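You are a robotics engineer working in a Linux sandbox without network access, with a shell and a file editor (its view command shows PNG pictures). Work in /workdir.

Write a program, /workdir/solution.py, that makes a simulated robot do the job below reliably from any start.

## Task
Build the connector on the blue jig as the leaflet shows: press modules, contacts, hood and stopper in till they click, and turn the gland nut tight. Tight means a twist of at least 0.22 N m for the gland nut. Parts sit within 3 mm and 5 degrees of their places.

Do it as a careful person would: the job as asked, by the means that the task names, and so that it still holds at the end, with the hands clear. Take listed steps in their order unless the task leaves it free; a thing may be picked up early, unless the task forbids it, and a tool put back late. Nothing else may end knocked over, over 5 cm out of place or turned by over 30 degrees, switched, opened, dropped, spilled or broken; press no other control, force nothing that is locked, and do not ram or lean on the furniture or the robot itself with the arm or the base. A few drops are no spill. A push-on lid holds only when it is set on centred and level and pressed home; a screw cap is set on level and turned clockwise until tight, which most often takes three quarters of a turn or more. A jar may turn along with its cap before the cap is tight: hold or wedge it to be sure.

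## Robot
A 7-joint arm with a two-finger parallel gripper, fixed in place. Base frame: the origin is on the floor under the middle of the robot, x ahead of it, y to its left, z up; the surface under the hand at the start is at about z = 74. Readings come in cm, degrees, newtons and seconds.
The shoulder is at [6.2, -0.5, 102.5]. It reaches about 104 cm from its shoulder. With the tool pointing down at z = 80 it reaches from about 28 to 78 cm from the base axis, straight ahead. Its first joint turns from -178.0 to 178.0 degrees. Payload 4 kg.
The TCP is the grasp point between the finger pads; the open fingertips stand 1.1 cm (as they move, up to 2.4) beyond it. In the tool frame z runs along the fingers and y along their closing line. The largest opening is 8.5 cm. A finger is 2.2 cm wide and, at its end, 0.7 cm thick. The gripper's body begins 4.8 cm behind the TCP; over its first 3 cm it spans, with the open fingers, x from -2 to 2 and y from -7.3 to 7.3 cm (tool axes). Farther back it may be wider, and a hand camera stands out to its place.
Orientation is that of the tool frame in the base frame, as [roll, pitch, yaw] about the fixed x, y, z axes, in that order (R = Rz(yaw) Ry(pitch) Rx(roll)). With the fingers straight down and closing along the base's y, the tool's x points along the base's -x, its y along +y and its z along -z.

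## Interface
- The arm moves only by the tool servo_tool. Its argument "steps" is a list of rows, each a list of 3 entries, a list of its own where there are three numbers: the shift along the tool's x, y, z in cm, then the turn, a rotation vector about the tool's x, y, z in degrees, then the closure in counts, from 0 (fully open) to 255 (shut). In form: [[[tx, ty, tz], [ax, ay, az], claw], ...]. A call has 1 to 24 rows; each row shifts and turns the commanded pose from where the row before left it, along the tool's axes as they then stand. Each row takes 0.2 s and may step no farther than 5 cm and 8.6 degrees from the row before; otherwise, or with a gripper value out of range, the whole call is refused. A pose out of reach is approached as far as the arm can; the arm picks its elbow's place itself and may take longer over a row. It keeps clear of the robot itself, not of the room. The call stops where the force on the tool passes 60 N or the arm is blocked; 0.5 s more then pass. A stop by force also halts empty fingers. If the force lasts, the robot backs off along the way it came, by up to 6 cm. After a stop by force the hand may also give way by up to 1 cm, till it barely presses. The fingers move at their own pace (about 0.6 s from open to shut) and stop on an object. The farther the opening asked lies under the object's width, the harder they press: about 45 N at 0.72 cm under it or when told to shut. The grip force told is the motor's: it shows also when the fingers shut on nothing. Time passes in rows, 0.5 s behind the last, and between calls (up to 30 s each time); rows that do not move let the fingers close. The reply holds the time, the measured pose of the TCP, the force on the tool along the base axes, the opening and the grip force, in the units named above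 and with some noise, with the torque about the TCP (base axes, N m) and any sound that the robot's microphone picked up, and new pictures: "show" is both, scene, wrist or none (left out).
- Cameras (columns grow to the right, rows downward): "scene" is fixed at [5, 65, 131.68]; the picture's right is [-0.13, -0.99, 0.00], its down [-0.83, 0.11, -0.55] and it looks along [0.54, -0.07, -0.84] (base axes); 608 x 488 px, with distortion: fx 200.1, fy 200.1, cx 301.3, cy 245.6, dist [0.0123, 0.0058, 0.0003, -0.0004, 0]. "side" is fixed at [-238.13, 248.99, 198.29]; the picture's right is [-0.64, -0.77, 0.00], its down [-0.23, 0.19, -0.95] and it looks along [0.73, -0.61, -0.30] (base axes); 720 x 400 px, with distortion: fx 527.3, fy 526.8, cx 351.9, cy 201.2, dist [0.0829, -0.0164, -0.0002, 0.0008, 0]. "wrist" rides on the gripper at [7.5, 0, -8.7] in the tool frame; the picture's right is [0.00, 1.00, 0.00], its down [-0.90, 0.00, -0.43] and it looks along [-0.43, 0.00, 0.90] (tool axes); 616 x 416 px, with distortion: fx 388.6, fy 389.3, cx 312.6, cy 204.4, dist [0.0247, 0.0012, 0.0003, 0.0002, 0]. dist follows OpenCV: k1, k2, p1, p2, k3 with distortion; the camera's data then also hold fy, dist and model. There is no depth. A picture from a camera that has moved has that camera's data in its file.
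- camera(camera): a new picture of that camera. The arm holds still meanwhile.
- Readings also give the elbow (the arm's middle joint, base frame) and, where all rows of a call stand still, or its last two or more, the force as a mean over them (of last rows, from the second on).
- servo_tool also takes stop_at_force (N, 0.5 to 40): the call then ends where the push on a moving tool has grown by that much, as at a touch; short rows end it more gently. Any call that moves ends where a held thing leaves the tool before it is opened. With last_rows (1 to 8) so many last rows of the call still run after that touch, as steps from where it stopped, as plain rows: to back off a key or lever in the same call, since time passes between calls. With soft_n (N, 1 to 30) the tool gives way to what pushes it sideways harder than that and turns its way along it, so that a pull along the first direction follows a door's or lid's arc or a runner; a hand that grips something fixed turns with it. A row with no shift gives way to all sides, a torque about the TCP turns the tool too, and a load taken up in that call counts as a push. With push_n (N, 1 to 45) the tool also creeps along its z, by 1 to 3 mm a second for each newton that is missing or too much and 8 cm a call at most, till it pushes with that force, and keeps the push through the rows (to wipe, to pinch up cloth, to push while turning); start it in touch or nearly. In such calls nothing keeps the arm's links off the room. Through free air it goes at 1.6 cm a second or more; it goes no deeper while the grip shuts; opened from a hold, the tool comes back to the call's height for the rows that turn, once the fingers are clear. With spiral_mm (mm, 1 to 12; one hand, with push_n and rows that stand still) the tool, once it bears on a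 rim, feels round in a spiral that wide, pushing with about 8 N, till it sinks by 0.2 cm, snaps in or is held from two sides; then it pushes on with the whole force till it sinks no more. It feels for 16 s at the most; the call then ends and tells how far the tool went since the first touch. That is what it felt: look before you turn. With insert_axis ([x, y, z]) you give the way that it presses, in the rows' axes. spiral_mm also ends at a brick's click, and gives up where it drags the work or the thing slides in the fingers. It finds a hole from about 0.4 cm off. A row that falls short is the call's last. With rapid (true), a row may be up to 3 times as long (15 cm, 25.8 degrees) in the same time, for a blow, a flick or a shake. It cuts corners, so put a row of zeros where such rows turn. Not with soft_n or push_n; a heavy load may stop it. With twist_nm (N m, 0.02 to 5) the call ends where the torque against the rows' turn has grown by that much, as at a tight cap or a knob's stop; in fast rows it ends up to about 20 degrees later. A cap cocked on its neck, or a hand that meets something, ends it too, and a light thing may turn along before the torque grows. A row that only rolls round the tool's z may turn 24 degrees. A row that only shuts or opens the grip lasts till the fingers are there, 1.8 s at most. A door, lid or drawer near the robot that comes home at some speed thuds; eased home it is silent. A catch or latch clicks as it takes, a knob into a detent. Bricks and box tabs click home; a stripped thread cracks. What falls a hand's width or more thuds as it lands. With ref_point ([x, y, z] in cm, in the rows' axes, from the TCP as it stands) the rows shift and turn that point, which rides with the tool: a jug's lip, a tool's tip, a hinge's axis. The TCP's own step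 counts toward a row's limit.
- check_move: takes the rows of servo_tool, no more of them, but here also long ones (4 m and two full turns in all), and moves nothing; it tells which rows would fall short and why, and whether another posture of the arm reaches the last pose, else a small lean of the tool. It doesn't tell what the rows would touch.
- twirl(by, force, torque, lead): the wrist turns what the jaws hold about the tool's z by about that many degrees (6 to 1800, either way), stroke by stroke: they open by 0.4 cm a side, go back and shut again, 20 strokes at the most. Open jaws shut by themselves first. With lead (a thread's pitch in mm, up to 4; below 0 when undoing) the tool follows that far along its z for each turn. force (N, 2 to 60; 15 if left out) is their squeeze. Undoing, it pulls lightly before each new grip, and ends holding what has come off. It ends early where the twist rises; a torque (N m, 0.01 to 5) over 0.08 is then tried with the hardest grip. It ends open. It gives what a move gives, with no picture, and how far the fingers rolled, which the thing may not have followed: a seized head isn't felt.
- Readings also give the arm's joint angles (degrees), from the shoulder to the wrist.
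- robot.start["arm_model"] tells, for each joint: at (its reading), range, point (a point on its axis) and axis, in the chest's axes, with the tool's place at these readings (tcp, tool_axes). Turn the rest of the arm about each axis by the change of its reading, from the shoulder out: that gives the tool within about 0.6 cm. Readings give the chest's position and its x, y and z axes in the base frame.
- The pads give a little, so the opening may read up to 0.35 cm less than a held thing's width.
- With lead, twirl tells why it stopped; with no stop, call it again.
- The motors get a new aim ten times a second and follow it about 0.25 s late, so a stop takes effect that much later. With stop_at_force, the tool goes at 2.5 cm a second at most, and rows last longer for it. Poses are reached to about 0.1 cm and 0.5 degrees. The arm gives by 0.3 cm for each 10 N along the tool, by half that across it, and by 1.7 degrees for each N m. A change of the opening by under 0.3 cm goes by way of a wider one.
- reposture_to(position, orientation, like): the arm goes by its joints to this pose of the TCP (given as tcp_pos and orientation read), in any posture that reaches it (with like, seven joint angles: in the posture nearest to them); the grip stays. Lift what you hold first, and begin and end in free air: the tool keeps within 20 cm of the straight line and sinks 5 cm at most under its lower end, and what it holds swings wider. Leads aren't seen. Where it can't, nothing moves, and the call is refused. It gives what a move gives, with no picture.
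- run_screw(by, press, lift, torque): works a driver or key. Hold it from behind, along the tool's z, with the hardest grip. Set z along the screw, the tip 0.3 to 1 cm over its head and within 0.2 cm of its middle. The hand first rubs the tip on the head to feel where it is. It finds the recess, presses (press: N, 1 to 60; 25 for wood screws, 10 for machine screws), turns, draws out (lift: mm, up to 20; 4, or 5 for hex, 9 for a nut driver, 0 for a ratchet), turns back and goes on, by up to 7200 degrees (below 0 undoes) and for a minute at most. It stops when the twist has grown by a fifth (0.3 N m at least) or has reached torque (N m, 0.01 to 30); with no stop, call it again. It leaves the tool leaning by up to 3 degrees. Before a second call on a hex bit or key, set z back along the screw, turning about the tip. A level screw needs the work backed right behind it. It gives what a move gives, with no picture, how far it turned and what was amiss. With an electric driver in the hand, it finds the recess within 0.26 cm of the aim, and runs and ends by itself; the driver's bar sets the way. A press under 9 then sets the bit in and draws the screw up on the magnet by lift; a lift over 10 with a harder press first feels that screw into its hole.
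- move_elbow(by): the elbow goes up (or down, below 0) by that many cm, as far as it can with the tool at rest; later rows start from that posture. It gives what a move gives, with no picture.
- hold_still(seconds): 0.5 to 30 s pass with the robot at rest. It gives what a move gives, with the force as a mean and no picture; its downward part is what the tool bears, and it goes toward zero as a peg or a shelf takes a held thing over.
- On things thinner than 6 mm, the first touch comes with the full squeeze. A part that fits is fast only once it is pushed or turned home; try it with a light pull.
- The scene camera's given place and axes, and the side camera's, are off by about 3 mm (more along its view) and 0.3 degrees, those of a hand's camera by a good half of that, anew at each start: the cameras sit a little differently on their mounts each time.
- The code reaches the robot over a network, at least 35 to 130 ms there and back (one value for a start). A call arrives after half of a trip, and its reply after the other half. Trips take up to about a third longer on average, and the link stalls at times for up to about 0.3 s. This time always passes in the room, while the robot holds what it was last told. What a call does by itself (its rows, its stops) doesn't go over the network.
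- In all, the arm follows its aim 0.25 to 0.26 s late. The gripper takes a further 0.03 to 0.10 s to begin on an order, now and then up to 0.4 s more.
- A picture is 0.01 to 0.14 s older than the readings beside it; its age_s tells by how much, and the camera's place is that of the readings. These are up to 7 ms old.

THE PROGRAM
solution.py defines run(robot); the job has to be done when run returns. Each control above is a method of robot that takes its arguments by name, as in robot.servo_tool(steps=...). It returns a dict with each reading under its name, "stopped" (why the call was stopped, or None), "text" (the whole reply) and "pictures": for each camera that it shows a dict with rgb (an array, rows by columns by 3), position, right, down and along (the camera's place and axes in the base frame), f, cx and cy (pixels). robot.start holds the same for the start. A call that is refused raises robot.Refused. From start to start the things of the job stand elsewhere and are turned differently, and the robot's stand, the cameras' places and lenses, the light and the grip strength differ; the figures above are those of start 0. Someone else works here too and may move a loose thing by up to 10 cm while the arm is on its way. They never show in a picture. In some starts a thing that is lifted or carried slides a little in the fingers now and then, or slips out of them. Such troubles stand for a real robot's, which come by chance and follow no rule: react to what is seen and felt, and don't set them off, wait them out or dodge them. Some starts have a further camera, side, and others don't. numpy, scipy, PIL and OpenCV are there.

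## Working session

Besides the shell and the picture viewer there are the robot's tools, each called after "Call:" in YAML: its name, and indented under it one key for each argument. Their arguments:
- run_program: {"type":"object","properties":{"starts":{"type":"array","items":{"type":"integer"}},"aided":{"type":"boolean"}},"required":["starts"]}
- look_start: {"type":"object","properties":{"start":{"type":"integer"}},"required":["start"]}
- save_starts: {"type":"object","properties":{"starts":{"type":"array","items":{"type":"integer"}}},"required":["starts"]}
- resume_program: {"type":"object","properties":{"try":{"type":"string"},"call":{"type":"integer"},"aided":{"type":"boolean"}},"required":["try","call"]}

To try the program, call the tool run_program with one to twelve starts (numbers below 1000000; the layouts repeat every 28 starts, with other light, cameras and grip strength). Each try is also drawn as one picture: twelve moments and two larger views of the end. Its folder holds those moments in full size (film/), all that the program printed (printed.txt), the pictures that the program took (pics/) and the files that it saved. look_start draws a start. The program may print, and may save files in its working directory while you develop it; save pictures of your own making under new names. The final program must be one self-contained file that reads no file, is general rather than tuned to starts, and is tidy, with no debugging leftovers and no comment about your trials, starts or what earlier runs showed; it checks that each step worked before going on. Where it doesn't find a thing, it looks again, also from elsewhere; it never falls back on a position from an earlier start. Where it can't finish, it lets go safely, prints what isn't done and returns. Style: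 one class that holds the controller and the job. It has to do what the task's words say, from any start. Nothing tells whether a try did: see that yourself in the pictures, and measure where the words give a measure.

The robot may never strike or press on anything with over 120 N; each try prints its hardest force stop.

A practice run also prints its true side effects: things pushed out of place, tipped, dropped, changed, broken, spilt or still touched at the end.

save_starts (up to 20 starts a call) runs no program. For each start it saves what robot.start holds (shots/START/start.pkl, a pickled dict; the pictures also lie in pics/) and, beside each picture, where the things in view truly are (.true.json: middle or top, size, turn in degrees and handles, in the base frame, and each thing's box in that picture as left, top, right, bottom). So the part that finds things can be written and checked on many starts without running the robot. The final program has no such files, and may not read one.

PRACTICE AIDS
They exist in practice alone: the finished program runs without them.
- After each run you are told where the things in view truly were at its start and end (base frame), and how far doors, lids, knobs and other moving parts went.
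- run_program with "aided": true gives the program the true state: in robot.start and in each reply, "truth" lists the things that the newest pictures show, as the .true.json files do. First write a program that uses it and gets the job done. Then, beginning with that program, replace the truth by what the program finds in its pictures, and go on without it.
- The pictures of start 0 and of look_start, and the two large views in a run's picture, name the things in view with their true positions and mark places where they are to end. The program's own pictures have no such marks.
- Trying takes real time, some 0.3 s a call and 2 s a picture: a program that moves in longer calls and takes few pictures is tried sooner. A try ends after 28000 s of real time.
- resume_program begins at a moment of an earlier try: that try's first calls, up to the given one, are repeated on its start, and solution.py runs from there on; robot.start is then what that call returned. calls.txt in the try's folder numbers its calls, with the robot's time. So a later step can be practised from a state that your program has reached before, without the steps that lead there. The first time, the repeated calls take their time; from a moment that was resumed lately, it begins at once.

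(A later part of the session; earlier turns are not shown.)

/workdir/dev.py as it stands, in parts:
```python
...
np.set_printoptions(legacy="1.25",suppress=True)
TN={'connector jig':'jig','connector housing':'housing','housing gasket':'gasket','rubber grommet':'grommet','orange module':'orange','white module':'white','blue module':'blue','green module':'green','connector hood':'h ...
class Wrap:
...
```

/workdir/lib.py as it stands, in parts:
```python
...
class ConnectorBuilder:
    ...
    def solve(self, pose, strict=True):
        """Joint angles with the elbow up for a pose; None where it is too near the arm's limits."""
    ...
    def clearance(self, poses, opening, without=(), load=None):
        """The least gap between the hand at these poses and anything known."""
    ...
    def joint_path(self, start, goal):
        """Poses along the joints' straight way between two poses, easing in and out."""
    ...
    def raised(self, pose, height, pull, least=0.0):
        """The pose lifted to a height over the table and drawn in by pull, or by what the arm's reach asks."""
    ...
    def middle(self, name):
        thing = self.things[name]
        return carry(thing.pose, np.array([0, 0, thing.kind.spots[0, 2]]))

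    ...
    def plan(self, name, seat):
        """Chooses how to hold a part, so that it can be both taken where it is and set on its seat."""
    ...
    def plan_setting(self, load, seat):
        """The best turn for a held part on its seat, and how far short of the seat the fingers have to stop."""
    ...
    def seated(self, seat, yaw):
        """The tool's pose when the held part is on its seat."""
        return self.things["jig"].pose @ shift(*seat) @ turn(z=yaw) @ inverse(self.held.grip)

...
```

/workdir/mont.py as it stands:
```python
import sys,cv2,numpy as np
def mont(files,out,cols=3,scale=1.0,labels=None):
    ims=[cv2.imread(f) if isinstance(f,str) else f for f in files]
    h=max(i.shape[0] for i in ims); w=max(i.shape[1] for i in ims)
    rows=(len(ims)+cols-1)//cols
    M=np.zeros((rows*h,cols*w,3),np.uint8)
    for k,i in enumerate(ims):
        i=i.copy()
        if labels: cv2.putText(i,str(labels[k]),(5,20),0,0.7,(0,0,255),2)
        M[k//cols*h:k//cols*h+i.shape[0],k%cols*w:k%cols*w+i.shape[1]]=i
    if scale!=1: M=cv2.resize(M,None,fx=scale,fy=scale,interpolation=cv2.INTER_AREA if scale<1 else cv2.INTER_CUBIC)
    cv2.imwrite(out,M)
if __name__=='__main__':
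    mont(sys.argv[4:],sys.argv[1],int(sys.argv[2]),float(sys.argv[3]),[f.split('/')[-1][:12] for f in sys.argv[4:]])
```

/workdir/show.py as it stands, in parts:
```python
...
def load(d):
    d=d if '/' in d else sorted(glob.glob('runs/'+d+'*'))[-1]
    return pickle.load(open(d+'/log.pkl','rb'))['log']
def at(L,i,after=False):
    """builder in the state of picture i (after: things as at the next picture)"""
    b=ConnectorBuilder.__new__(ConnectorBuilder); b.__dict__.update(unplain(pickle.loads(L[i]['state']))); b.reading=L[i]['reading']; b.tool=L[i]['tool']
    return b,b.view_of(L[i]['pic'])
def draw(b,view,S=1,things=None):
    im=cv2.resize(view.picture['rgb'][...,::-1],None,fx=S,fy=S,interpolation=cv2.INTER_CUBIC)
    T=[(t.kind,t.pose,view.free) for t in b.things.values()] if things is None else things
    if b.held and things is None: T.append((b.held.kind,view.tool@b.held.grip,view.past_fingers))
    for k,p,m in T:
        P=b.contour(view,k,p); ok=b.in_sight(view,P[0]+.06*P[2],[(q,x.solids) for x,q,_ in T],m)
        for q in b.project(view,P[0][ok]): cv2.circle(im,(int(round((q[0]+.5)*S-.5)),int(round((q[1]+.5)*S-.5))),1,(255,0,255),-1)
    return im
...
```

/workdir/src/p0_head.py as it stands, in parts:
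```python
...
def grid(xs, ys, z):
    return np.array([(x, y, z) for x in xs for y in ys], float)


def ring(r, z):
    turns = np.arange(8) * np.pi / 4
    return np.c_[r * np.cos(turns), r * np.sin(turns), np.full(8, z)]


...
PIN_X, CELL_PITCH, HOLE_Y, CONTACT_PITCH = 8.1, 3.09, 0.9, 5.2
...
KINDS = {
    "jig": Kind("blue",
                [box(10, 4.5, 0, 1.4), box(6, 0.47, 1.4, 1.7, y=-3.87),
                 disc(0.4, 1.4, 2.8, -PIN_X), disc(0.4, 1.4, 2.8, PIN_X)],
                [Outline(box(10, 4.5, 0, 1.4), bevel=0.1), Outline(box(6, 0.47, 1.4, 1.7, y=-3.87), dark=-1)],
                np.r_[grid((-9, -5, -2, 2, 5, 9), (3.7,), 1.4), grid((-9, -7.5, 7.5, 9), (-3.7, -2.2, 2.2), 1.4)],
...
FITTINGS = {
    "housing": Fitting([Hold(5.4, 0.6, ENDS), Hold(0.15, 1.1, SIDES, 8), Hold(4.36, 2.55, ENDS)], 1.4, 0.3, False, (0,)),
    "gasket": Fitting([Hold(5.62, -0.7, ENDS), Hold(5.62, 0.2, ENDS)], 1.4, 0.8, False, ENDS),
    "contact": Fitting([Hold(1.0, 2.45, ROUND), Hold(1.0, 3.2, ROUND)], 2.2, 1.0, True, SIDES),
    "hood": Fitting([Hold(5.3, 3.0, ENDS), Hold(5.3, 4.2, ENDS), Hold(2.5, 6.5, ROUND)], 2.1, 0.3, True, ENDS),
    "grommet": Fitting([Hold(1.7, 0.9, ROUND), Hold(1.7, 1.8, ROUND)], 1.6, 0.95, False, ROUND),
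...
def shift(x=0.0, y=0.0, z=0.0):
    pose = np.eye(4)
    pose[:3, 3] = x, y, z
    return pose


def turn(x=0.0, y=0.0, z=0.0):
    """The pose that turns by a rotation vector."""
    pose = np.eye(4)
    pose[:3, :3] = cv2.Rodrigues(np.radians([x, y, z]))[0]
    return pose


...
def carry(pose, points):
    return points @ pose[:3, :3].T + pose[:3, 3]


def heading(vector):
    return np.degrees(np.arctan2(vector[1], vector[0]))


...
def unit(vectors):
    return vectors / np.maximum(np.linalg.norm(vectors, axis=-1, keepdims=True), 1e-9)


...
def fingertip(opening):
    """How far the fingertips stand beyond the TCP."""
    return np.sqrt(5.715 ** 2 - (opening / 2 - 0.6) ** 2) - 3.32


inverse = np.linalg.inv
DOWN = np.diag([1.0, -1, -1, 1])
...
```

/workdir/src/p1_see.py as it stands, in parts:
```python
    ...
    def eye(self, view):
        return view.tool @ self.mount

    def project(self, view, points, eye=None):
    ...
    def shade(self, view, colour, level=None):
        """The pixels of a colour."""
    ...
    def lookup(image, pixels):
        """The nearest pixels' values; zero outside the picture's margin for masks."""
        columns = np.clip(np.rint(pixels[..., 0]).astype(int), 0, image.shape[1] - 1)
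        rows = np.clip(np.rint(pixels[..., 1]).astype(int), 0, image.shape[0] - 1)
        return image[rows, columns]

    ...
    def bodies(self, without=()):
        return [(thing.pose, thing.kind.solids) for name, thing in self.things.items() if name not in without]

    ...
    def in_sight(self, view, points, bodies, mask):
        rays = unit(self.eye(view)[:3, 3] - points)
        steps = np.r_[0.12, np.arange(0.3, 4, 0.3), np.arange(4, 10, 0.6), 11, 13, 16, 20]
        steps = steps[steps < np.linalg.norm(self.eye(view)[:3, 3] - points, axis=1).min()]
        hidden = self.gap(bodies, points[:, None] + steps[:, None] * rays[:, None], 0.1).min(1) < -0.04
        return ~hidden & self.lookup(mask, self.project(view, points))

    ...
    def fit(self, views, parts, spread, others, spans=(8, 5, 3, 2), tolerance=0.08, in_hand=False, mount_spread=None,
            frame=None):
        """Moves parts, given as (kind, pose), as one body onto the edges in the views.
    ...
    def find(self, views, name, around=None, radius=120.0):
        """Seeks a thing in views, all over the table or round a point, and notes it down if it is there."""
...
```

View /workdir/tmp/c.png

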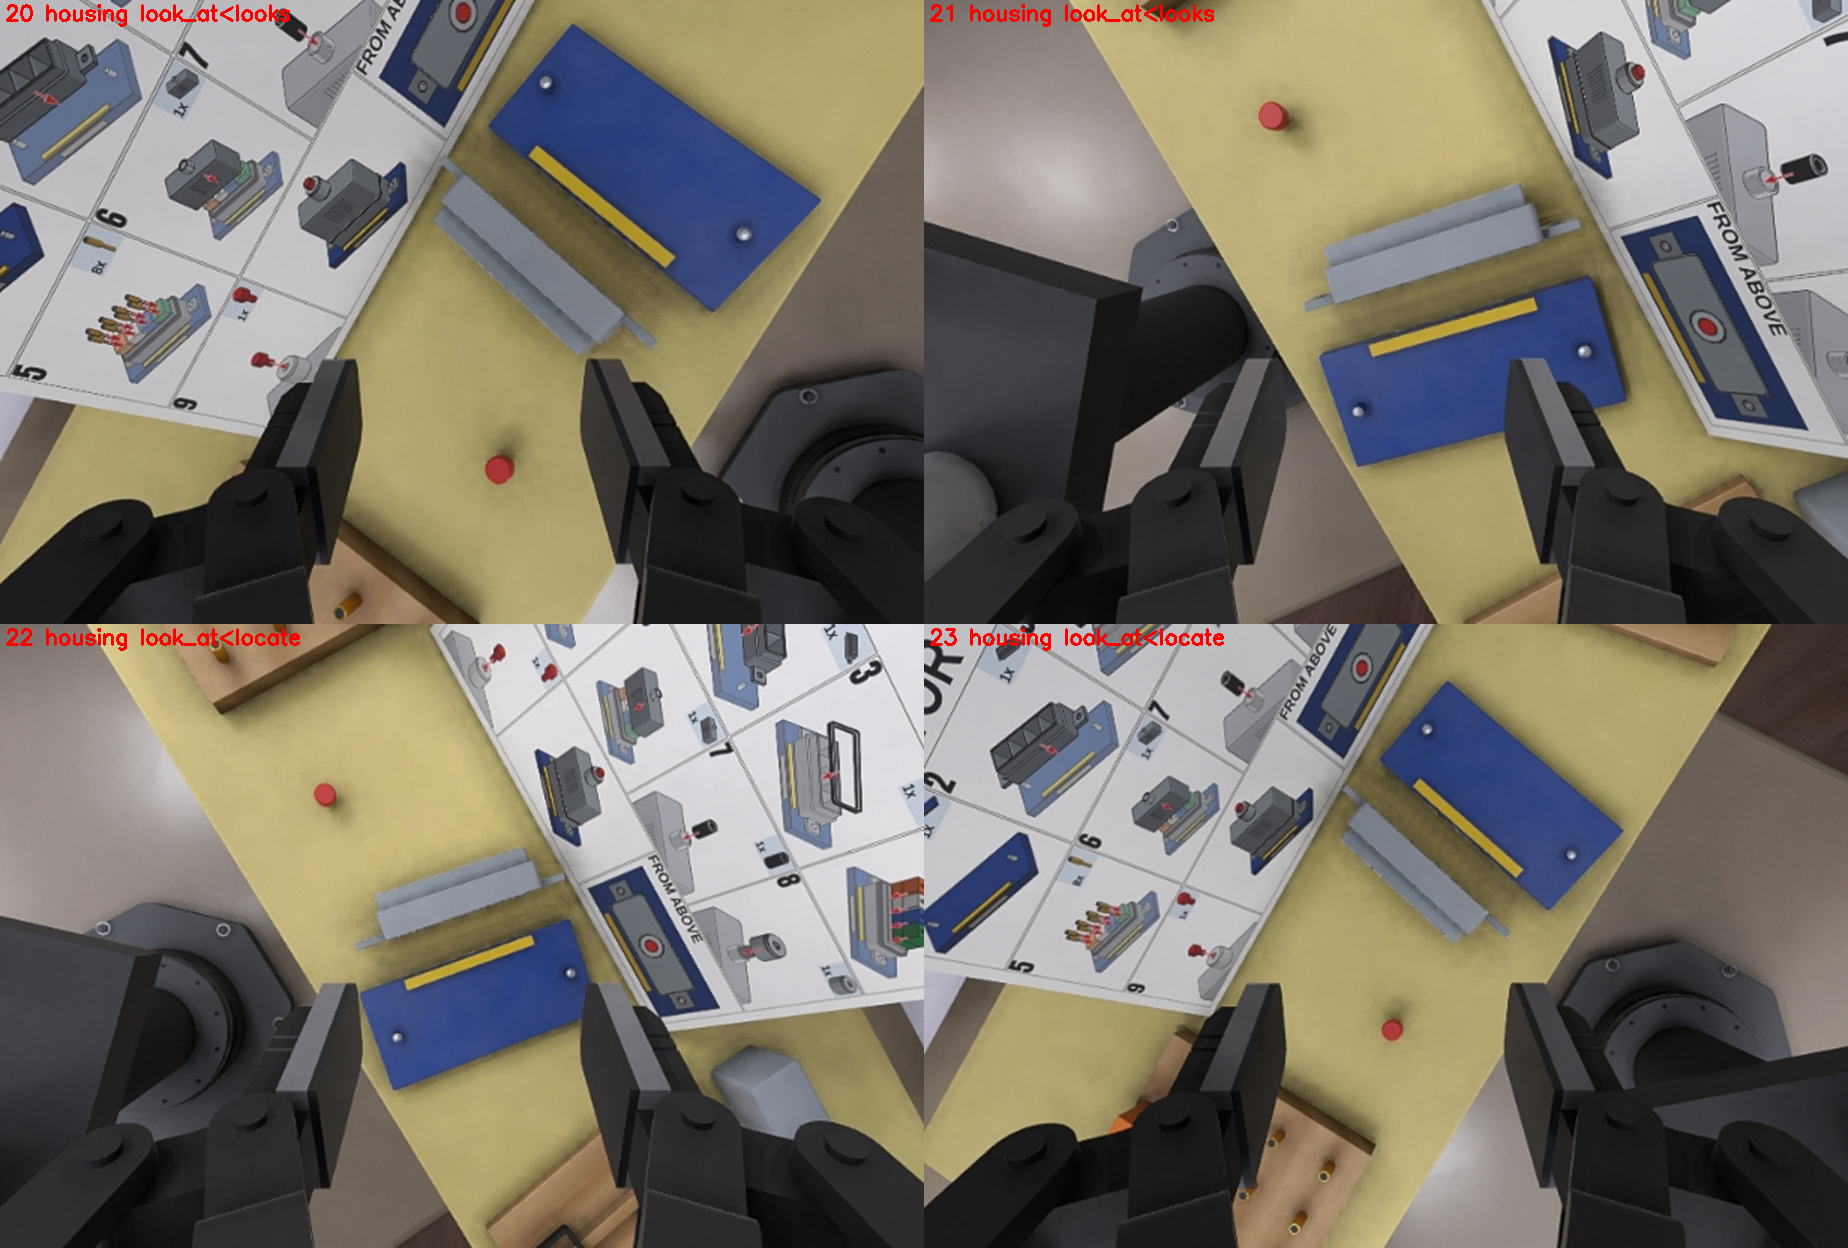

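```bash
cd /workdir && grep -v '^  #' runs/028_start23/trace.txt | grep -E -B6 'TROUBLE (no way|no clear|the fingers did)' | cut -c1-200 | tail -50; grep -h 'track .* False' runs/02[78]*/trace.txt | grep -v 'contact 3' | cut -c1-150
```

```text
 pic 29 white check_hold<check_hold
 hold 0.82 (0, array([ 0.01, -0.07,  0.54])) [41.81 22.94 84.85] err [0.01 0.04 0.35] yaw 0.0 tilt 0.6/1
 track jig True m0.83 s0.40 [-0.   -0.01  0.    0.    0.    0.03] [40.37 22.12 75.39] err [-0.03  0.02 -0.01] yaw 0.0 tilt 0.0/0
 inserted left 1.61 clicked False
 pressed left 0.04 clicked True
== CK 14 call 115 t=232.4 cpu=53
 TROUBLE no way to hold the blue
--
 pic 46 hood look_at<looks
 pic 47 hood look_at<looks
 find hood True 0.91 [78.39 15.38 78.02] err [-0.01 -0.02  0.02] yaw -0.1 tilt 0.0/0
 plan hood (5.3, 3.0) yaw 0 lean 8 cost 1.24
 pic 48 hood pick<do_step
 track hood True m0.84 s1.00 [ 0.06  0.03  0.    0.    0.   -0.  ] [78.45 15.37 78.02] err [ 0.05 -0.03  0.02] yaw -0.1 tilt 0.0/0
 TROUBLE the fingers did not shut on the hood
--
 pic 51 hood look_at<looks
 pic 52 hood look_at<looks
 find hood True 0.88 [74.81 24.83 78.02] err [0.01 0.03 0.02] yaw -0.5 tilt 0.0/0
 plan hood (5.3, 3.0) yaw 0 lean 8 cost 1.83
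 pic 53 hood pick<do_step
 track hood True m0.84 s1.00 [0.02 0.02 0.   0.   0.   0.29] [74.84 24.83 78.02] err [0.04 0.03 0.02] yaw -0.2 tilt 0.0/0
 TROUBLE no clear way
 TROUBLE no clear way
 TROUBLE no clear way
 track green False m0.28 s0.96 [-0.28  0.03  0.    0.    0.   -2.27] [13.06 74.71 79.  ] err [ 2.76 -1.39  0.  ] yaw 3.5 tilt 0.0/0
 track blue False m0.09 s1.00 [-0.25  0.15  0.    0.    0.   -3.06] [27.35 47.94 79.  ] err [-0.45 -5.16  0.  ] yaw 1.5 tilt 0.0/0
 track jig False m0.40 s0.47 [ 0.16 -0.14  0.    0.    0.   -0.9 ] [22.49 28.86 75.38] err [-0.01  0.06 -0.02] yaw 0.6 tilt 0.0/0
 track jig False m0.46 s0.52 [ 0.04  0.04  0.    0.    0.   -0.1 ] [40.37 22.13 75.39] err [-0.03  0.03 -0.01] yaw -0.0 tilt 0.0/0
 track jig False m0.34 s0.40 [ 0.03 -0.04  0.    0.    0.    0.05] [40.37 22.13 75.39] err [-0.03  0.03 -0.01] yaw -0.0 tilt 0.0/0
 track nut False m0.00 s1.00 [0. 0. 0. 0. 0. 0.] [49.58 28.33 78.  ]
 track white False m0.38 s1.00 [-0.15 -0.14  0.    0.    0.   -0.28] [26.67 72.36 82.2 ] err [0.27 0.36 3.2 ] yaw 0.1 tilt 0.5/0
 track jig False m0.49 s0.51 [ 0.01 -0.07  0.    0.    0.    0.22] [45.47 24.67 75.39] err [-0.03 -0.03 -0.01] yaw 0.5 tilt 0.0/0
 track jig False m0.38 s0.37 [-0.09 -0.1   0.    0.    0.    1.62] [45.47 24.67 75.39] err [-0.03 -0.03 -0.01] yaw 0.5 tilt 0.0/0
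 track jig False m0.44 s0.58 [-0.05 -0.17  0.    0.    0.    1.17] [45.47 24.65 75.39] err [-0.03 -0.05 -0.01] yaw 0.5 tilt 0.0/0
```

```bash
cd /workdir && cat > t21.py <<'E'
from show import *
import glob
for d in sorted(glob.glob('runs/02[78]_start*')):
    L=load(d); idx=[i for i,l in enumerate(L) if l['tag'].startswith('contact look_at<looks')][:2]
    if len(idx)<2: continue
    b,v1=at(L,idx[1]); v0=at(L,idx[0])[1]; views=[v0,v1]
    b.find(views,'block',b.middle('block'),14)
    for n in [n for n in b.things if n.startswith('contact')]: del b.things[n]
    T=[np.array(t['centre']) for l in L[:idx[1]+1] for t in l['truth'] if t['name']=='power contact']
    kind,line=KINDS['contact'],(np.arange(4)-1.5)*CONTACT_PITCH; yes=[];no=[]
    for k,hole in enumerate(grid(line,line,kind.levels[0])):
        pose=b.things['block'].pose@shift(*hole); r=b.fit(views,[(kind,pose)],(0.3,0.3,0,0,0,0),b.bodies())
        true=min(np.linalg.norm(t[:2]-pose[:2,3]) for t in T)<1
        (yes if true else no).append((round(r.match,2),round(r.share,2)))
    print(d[5:],len(yes),'yes',sorted(yes)[:3],'no',sorted(no)[-3:])
E
python t21.py
```

```text
027_start1 8 yes [(0.78, 0.61), (0.82, 0.61), (0.82, 0.61)] no [(0.21, 0.54), (0.26, 0.61), (0.29, 0.61)]
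027_start12 8 yes [(0.81, 0.61), (0.82, 0.61), (0.82, 0.61)] no [(0.16, 0.43), (0.21, 0.61), (0.32, 0.61)]
027_start4 8 yes [(0.79, 0.61), (0.79, 0.61), (0.81, 0.61)] no [(0.2, 0.46), (0.26, 0.61), (0.31, 0.61)]
027_start7 8 yes [(0.76, 0.61), (0.79, 0.61), (0.81, 0.61)] no [(0.15, 0.61), (0.25, 0.61), (0.35, 0.61)]
028_start14 0 yes [] no [(0.21, 0.61), (0.33, 0.61), (0.8, 0.2)]
028_start16 8 yes [(0.72, 0.61), (0.75, 0.61), (0.8, 0.61)] no [(0.11, 0.41), (0.24, 0.61), (0.26, 0.61)]
028_start17 8 yes [(0.71, 0.61), (0.76, 0.61), (0.79, 0.61)] no [(0.06, 0.61), (0.06, 0.61), (0.28, 0.61)]
028_start19 8 yes [(0.76, 0.46), (0.78, 0.61), (0.81, 0.61)] no [(0.11, 0.59), (0.25, 0.61), (0.26, 0.61)]
028_start20 8 yes [(0.69, 0.61), (0.74, 0.61), (0.76, 0.61)] no [(0.22, 0.59), (0.25, 0.61), (0.29, 0.61)]
028_start21 8 yes [(0.79, 0.61), (0.82, 0.61), (0.82, 0.61)] no [(0.04, 0.61), (0.06, 0.61), (0.26, 0.61)]
028_start23 8 yes [(0.76, 0.61), (0.79, 0.61), (0.84, 0.61)] no [(0.18, 0.61), (0.27, 0.59), (0.29, 0.61)]
028_start24 8 yes [(0.72, 0.61), (0.75, 0.61), (0.8, 0.61)] no [(0.05, 0.61), (0.3, 0.61), (0.39, 0.61)]
028_start27 8 yes [(0.69, 0.61), (0.79, 0.61), (0.8, 0.61)] no [(0.16, 0.61), (0.18, 0.61), (0.27, 0.61)]
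028_start3 8 yes [(0.68, 0.61), (0.73, 0.61), (0.74, 0.61)] no [(0.09, 0.61), (0.18, 0.61), (0.29, 0.61)]
028_start8 8 yes [(0.73, 0.61), (0.81, 0.61), (0.82, 0.61)] no [(0.1, 0.45), (0.2, 0.61), (0.29, 0.61)]
```

```bash
cd /workdir && grep -v '^  #' runs/028_start20/trace.txt | grep -E 'block|plan contact|TROUBLE|looks' | cut -c1-150 | tail -32; cat > t22.py <<'E'
from show import *
L=load('runs/028_start20')
idx=[i for i,l in enumerate(L) if l['tag'].startswith('contact look_at<looks')]
print(idx)
for a in range(0,len(idx)-1,2):
    b,v1=at(L,idx[a+1]); v0=at(L,idx[a])[1]; views=[v0,v1]
    b.find(views,'block',b.middle('block'),14)
    print([ (n,t.pose[:3,3].round(1)) for n,t in b.things.items() if n not in('jig','leaflet')])
    for n in [n for n in b.things if n.startswith('contact')]: del b.things[n]
    kind,line=KINDS['contact'],(np.arange(4)-1.5)*CONTACT_PITCH; o=[]
    for k,hole in enumerate(grid(line,line,kind.levels[0])):
        pose=b.things['block'].pose@shift(*hole); r=b.fit(views,[(kind,pose)],(0.3,0.3,0,0,0,0),b.bodies())
        if r.match>.4: o.append((k,round(r.match,2),round(r.share,2)))
    print(idx[a],o)
E
python t22.py
```

```text
 find block True 0.67 [ 7.28 64.73 75.35]
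 pic 9 housing look_at<looks
 pic 10 housing look_at<looks
 pic 30 contact look_at<looks
 pic 31 contact look_at<looks
 find block True 0.93 [ 7.3  64.34 75.33]
 plan contact 4 (1.0, 2.45) yaw 45 lean 0 cost 0.07
 plan contact 1 (1.0, 2.45) yaw 45 lean 0 cost 0.04
 plan contact 5 (1.0, 2.45) yaw 45 lean 0 cost 0.08
 plan contact 2 (1.0, 2.45) yaw 45 lean 0 cost 0.08
 plan contact 6 (1.0, 2.45) yaw 45 lean 0 cost 0.09
 plan contact 3 (1.0, 2.45) yaw 45 lean 0 cost 0.12
 plan contact 7 (1.0, 2.45) yaw 45 lean 0 cost 0.13
 pic 46 contact look_at<looks
 pic 47 contact look_at<looks
 find block True 0.93 [ 7.28 64.27 75.33]
 TROUBLE no contact is to be found
 pic 48 hood look_at<looks
 pic 49 hood look_at<looks
 pic 60 stopper look_at<looks
 pic 61 stopper look_at<looks
[30, 31, 46, 47]
[('hood', array([64.3, 25.4, 74.1])), ('rest', array([53.2, 11.9, 74. ])), ('block', array([ 7.3, 64.3, 74. ])), ('nut', array([ 9. , 66.1, 76.7])), ('grommet', array([ 3.4, 71.5, 76.7])), ('stopper', array([21.8, 48. , 74. ]))]
30 [(0, 0.86, 0.38), (1, 0.83, 0.61), (2, 0.79, 0.61), (3, 0.76, 0.61), (4, 0.74, 0.61), (5, 0.69, 0.61), (6, 0.79, 0.61), (7, 0.78, 0.61)]
[('hood', array([64.3, 25.4, 74.1])), ('rest', array([53.2, 11.9, 74. ])), ('block', array([ 7.3, 64.3, 74. ])), ('nut', array([ 9. , 66.1, 76.7])), ('grommet', array([ 3.4, 71.5, 76.7])), ('stopper', array([21.8, 48. , 74. ]))]
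46 [(0, 0.64, 0.3)]
```

```bash
cd /workdir && cat > t23.py <<'E'
from show import *
import glob
ims=[]
for d in sorted(glob.glob('runs/028_start*')):
    L=load(d); idx=[i for i,l in enumerate(L) if l['tag'].startswith('contact pick')][:1]
    if not idx: continue
    b,v=at(L,idx[0]); P=[];W=[]
    sm=cv2.GaussianBlur(v.image,(0,0),.6); hsv=cv2.cvtColor((sm*b.balance).astype(np.float32),cv2.COLOR_RGB2HSV); hsv[...,2]/=v.level
    for n,t in b.things.items():
        if n.startswith('contact'):
            p=carry(t.pose,np.concatenate([ring(.5,z) for z in (2.7,3.3,3.9)])); ok=b.in_sight(v,carry(t.pose,np.concatenate([ring(.52,z) for z in (2.7,3.3,3.9)])),b.bodies(),v.free)
            e=unit(b.eye(v)[:3,3]-p); ok&=np.sum(unit((p-t.pose[:3,3])*(1,1,0))*unit(e*(1,1,0)),1)>.6
            P+=list(b.lookup(hsv,b.project(v,p[ok])))
            w=carry(t.pose,ring(1.8,2.2)); ok=b.in_sight(v,w+(0,0,.05),b.bodies(),v.free); W+=list(b.lookup(hsv,b.project(v,w[ok])))
    T=hsv[b.shade(v,'table')]
    f=lambda X:' '.join(str(np.percentile(np.array(X)[:,k],[10,50,90]).round(0 if k==0 else 2)) for k in range(3)) if len(X) else ''
    print(d[9:],'C',f(P),'W',f(W),'T',f(T))
L=load('runs/028_start21'); ims=[draw(*at(L,i),1.5,[]) for i in (44,45,46,47)]
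mont(ims,'tmp/b.png',2,1,['44','45','46','47'])
E
python t23.py
```

```text
start14 C [30. 32. 33.] [0.7  0.83 0.93] [0.47 0.67 0.84] W [29. 31. 33.] [0.38 0.41 0.44] [0.93 1.04 1.17] T [46. 48. 49.] [0.4  0.41 0.42] [0.72 1.   1.2 ]
start16 C [31. 32. 33.] [0.7  0.87 0.9 ] [0.42 0.56 0.68] W [28. 30. 32.] [0.38 0.42 0.45] [0.69 0.81 0.93] T [46. 48. 49.] [0.36 0.4  0.44] [0.73 1.   1.14]
start17 C [31. 32. 33.] [0.64 0.84 0.89] [0.44 0.58 0.71] W [29. 30. 32.] [0.38 0.42 0.45] [0.79 0.89 0.99] T [47. 48. 49.] [0.37 0.4  0.42] [0.69 1.   1.21]
start19 C [30. 32. 33.] [0.68 0.79 0.91] [0.47 0.66 0.82] W [29. 31. 33.] [0.38 0.41 0.45] [0.85 0.94 1.04] T [47. 49. 49.] [0.37 0.41 0.42] [0.82 1.   1.23]
start20 C [30. 32. 33.] [0.61 0.82 0.92] [0.4  0.57 0.68] W [28. 30. 32.] [0.38 0.4  0.44] [0.72 0.82 0.93] T [47. 48. 49.] [0.37 0.39 0.42] [0.61 1.   1.13]
start21 C [30. 31. 32.] [0.65 0.83 0.89] [0.45 0.59 0.72] W [31. 32. 34.] [0.38 0.42 0.46] [0.78 0.89 1.01] T [46. 48. 49.] [0.37 0.41 0.44] [0.76 1.   1.19]
start23 C [31. 32. 33.] [0.82 0.86 0.95] [0.4  0.57 0.68] W [30. 31. 32.] [0.36 0.39 0.42] [0.76 0.82 0.9 ] T [47. 49. 49.] [0.34 0.39 0.43] [0.71 1.   1.14]
start24 C [31. 32. 33.] [0.66 0.84 0.89] [0.44 0.58 0.72] W [29. 31. 32.] [0.37 0.41 0.45] [0.76 0.88 1.04] T [47. 49. 50.] [0.36 0.41 0.42] [0.76 1.   1.28]
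start27 C [31. 32. 34.] [0.66 0.85 0.91] [0.48 0.62 0.75] W [29. 31. 32.] [0.37 0.41 0.45] [0.76 0.88 0.99] T [46. 48. 49.] [0.35 0.39 0.42] [0.61 1.   1.17]
start3 C [31. 32. 33.] [0.63 0.87 0.93] [0.39 0.58 0.72] W [28. 30. 32.] [0.37 0.41 0.44] [0.71 0.86 1.02] T [47. 48. 49.] [0.36 0.4  0.42] [0.89 1.   1.18]
start8 C [31. 32. 32.] [0.7  0.83 0.89] [0.46 0.62 0.72] W [30. 32. 33.] [0.38 0.42 0.46] [0.77 0.87 0.99] T [47. 48. 49.] [0.37 0.41 0.43] [0.83 1.   1.13]
```

View /workdir/tmp/b.png

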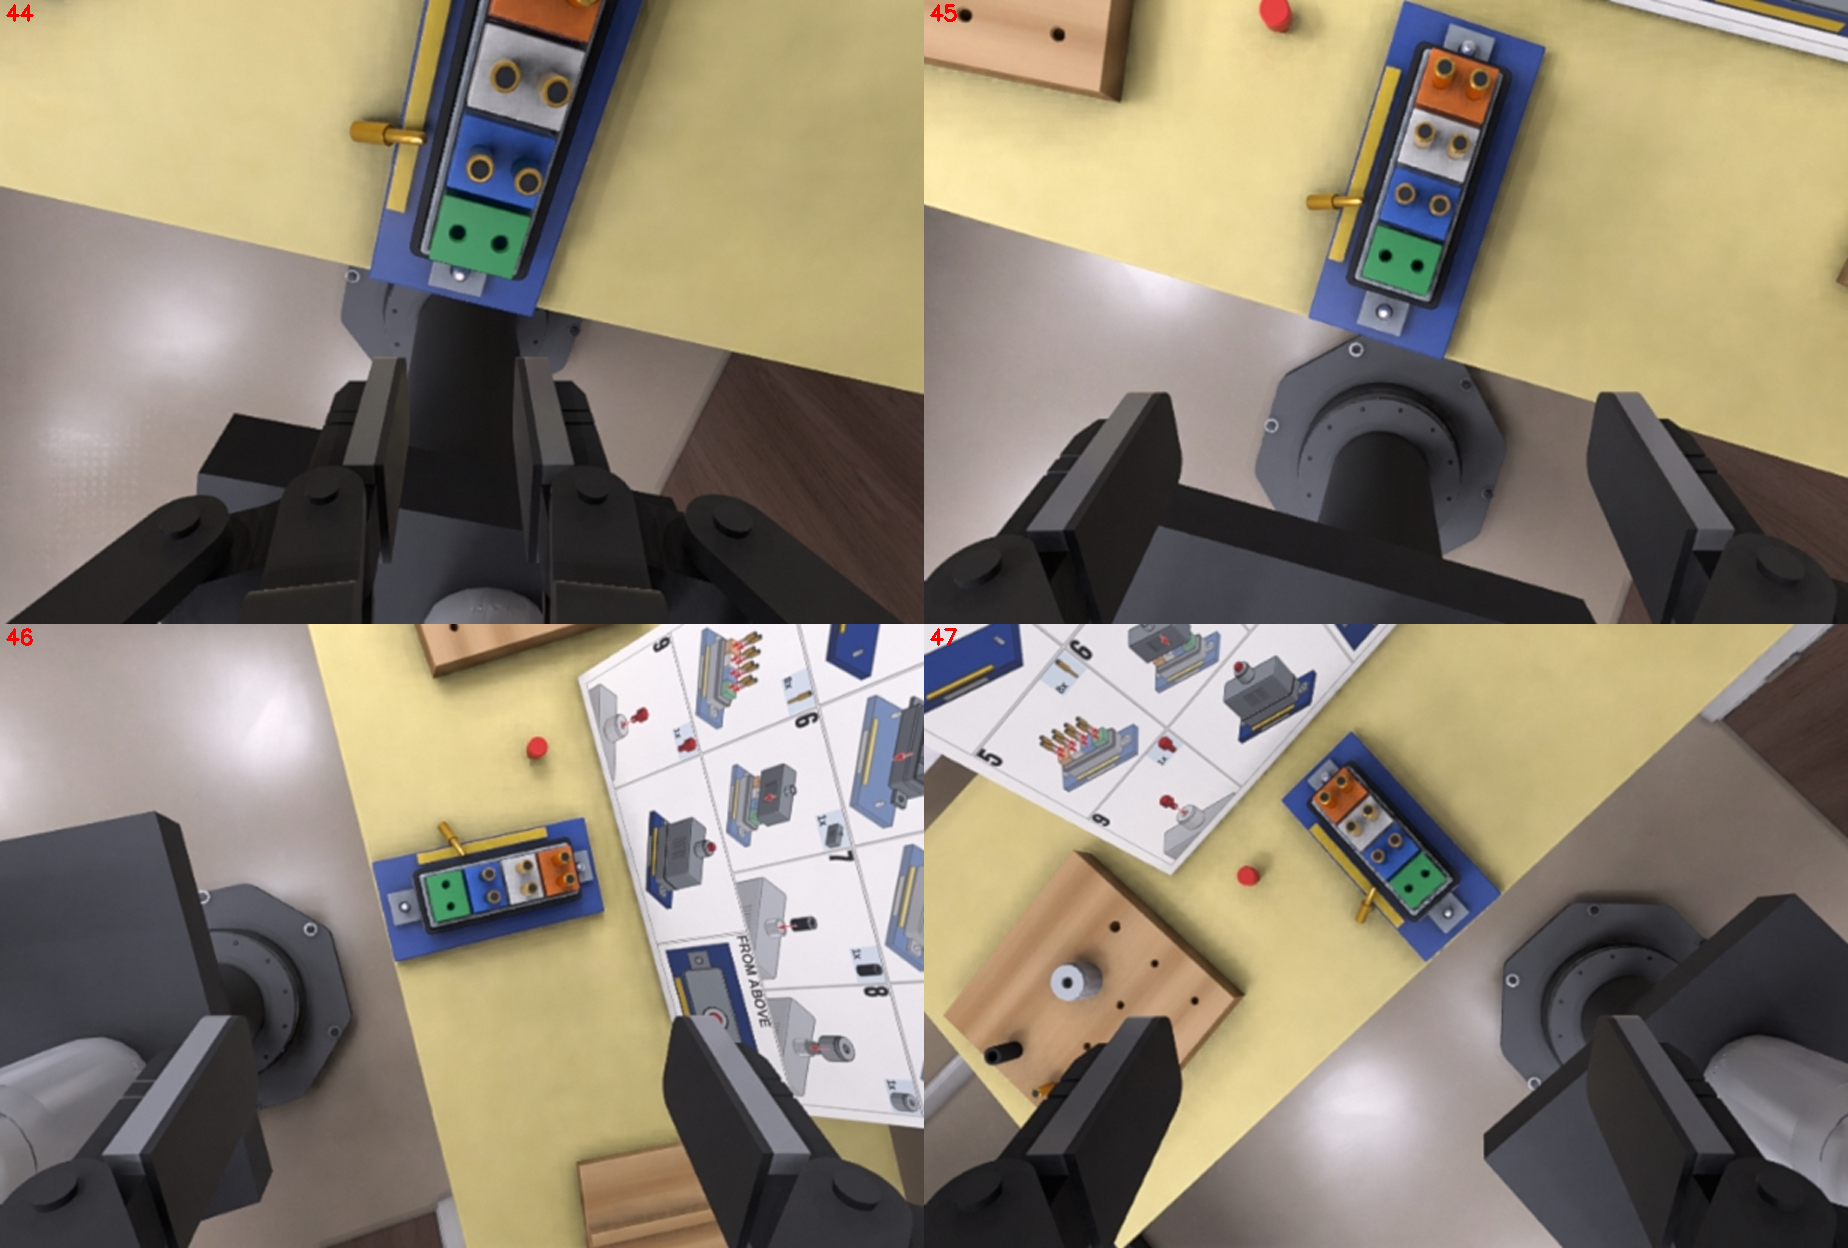

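```bash
cd /workdir && cat > t24.py <<'E'
from show import *
L=load('runs/028_start23')
b,v=at(L,53)
print({n:(t.pose[:3,3].round(1).tolist(),round(heading(t.pose[:3,0]))) for n,t in b.things.items()})
load_=b.plan('hood',(0,0,4.5)); goal=b.things['hood'].pose@load_.hand
load_.grip=load_.taken=inverse(load_.hand); b.things.pop('hood'); b.held=load_; b.tool=shift(z=3.2)@goal; b.reading['grip_width']=5.3
s=b.plan_setting(load_,(0,0,4.5)); hover=shift(z=6.8)@b.seated((0,0,4.5),s.yaw)
print(b.tool.round(2),hover.round(2),b.solve(b.tool),b.solve(hover),b.clearance([b.tool],5.3,load=load_),b.clearance([hover],5.3,load=load_))
for h,p in ((12, 0), (18, 0), (12, 10), (18, 10), (18, 20), (30, 6), (30, 20)):
    st=[b.tool,b.raised(b.tool,h,p),b.raised(hover,h,p),hover]
    print(h,p,[x[:3,3].round(0).tolist() for x in st[1:3]],[round(b.clearance(b.joint_path(a,c),5.3,load=load_),1) for a,c in zip(st,st[1:]) if np.abs(a-c).max()>1e-3])
b,v=at(L,29); b.held=None
print({n:(t.pose[:3,3].round(1).tolist(),round(heading(t.pose[:3,0]))) for n,t in b.things.items()})
part=b.things['blue'].pose
for hold in FITTINGS['blue'].holds:
  for yaw in hold.yaws:
    for roll in (0,10,-10,20,-20):
      o=[]
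      for lean in (0,8,-8,16,-16,24,-24,31,-31,38,-38):
        hand=shift(z=hold.low+1.1*abs(np.sin(np.radians(lean))))@turn(z=yaw)@turn(y=-lean)@turn(x=roll)@DOWN@shift(z=-fingertip(hold.width))
        poses=[shift(z=z)@part@hand for z in (0,1,2,3.5)]
        if all(b.solve(p) is not None for p in poses[::3]):
            c=b.clearance(poses,hold.width+1.4,['blue'])
            if c>-.3:o.append((lean,round(c,2)))
      if o: print(hold[:2],yaw,roll,o)
E
python t24.py; python show.py runs/028_start23 1 2 3 53
```

```text
{'leaflet': ([43.9, 36.8, 75.0], -45), 'jig': ([40.4, 22.1, 74.0], -148), 'hood': ([74.8, 24.8, 74.0], -37), 'rest': ([63.9, 7.3, 74.0], -37), 'blue': ([32.1, 62.0, 76.7], -52), 'block': ([21.2, 63.7, 74.0], 127), 'nut': ([23.2, 65.1, 76.7], 45), 'grommet': ([18.7, 71.4, 76.7], 45), 'stopper': ([5.5, 65.6, 74.0], 45), 'gasket': ([40.4, 22.2, 78.0], 32), 'contact 14': ([14.5, 68.4, 74.5], 127)}
[[ 0.8  -0.59  0.11 74.58]
 [-0.59 -0.8  -0.08 24.99]
 [ 0.14  0.   -0.99 82.34]
 [ 0.    0.    0.    1.  ]] [[ 0.84  0.53  0.12 40.19]
 [ 0.52 -0.85  0.07 21.99]
 [ 0.14  0.   -0.99 90.44]
 [ 0.    0.    0.    1.  ]] [ 22.82918187  69.87254025   0.          27.41262512   7.0056179
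  78.68197372 -60.46490866] [ 32.64984331  18.37676833   0.         114.38273512   0.17178938
  39.23806973  -0.941813  ] 0.7265463130898366 2.795199970669764
12 0 [[73.0, 24.0, 91.0], [40.0, 22.0, 91.0]] [0.5, -1.6, 2.8]
18 0 [[71.0, 24.0, 97.0], [40.0, 22.0, 97.0]] [-0.0, -0.1, 2.8]
12 10 [[65.0, 22.0, 91.0], [32.0, 17.0, 91.0]] [-1.2, 0.3, 2.8]
18 10 [[65.0, 22.0, 97.0], [32.0, 17.0, 97.0]] [-0.5, 3.5, 2.8]
18 20 [[56.0, 18.0, 97.0], [25.0, 12.0, 97.0]] [-1.3, 3.9, 2.8]
30 6 [[65.0, 22.0, 109.0], [35.0, 19.0, 109.0]] [0.1, 3.9, 2.8]
30 20 [[56.0, 18.0, 109.0], [25.0, 12.0, 109.0]] [-0.6, 3.9, 2.8]
{'leaflet': ([43.9, 36.8, 75.0], -45), 'jig': ([40.4, 22.1, 74.0], -148), 'hood': ([78.3, 15.3, 74.0], -36), 'rest': ([63.9, 7.3, 74.0], -37), 'blue': ([32.1, 62.0, 76.7], -52), 'green': ([25.9, 70.3, 76.7], -53), 'block': ([21.3, 63.7, 74.0], 127), 'nut': ([23.2, 65.1, 76.7], 45), 'grommet': ([18.7, 71.4, 76.7], 45), 'stopper': ([5.5, 65.6, 74.0], 45), 'gasket': ([40.4, 22.2, 78.0], 32)}
(3.64, 2.2) 0 10 [(16, -0.13), (24, 0.96)]
(3.64, 2.2) 0 20 [(0, 0.61), (8, 1.02), (-8, 0.22), (16, 1.4), (24, 1.49), (31, 1.56), (38, 1.62)]
(3.64, 2.2) 180 0 [(-8, -0.01)]
(3.64, 2.2) 180 -10 [(-8, 0.5), (-16, 1.94), (-24, 1.98)]
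(3.64, 2.2) 180 -20 [(0, 0.51), (8, 0.15), (-8, 1.38), (-16, 1.43), (-24, 1.49), (-31, 1.56), (-38, 0.99)]
(2.84, 2.8) 90 -10 [(0, -0.04), (8, 0.27), (16, 0.38), (24, 0.49), (31, 0.58), (38, 0.67)]
(2.84, 2.8) 90 -20 [(8, 1.37), (16, 1.49), (24, 1.6), (31, 1.7), (38, 1.84)]
(2.84, 2.8) 270 10 [(0, -0.04), (-8, 0.27), (-16, 0.38), (-24, 0.49), (-31, 0.58), (-38, 0.67)]
(2.84, 2.8) 270 20 [(-8, 1.37), (-16, 1.49), (-24, 1.6), (-31, 1.7), (-38, 1.84)]
(3.64, 3.4) 0 10 [(8, 0.1), (16, 0.46), (24, 1.42)]
(3.64, 3.4) 0 20 [(0, 1.22), (8, 1.63), (-8, 0.83), (16, 2.0), (24, 2.69), (31, 2.76), (38, 2.82)]
(3.64, 3.4) 180 0 [(-8, -0.01)]
(3.64, 3.4) 180 -10 [(-8, 0.81), (-16, 2.29), (-24, 3.18)]
(3.64, 3.4) 180 -20 [(0, 1.08), (8, 0.76), (-8, 2.0), (-16, 2.63), (-24, 2.69), (-31, 2.76), (-38, 1.88)]
```

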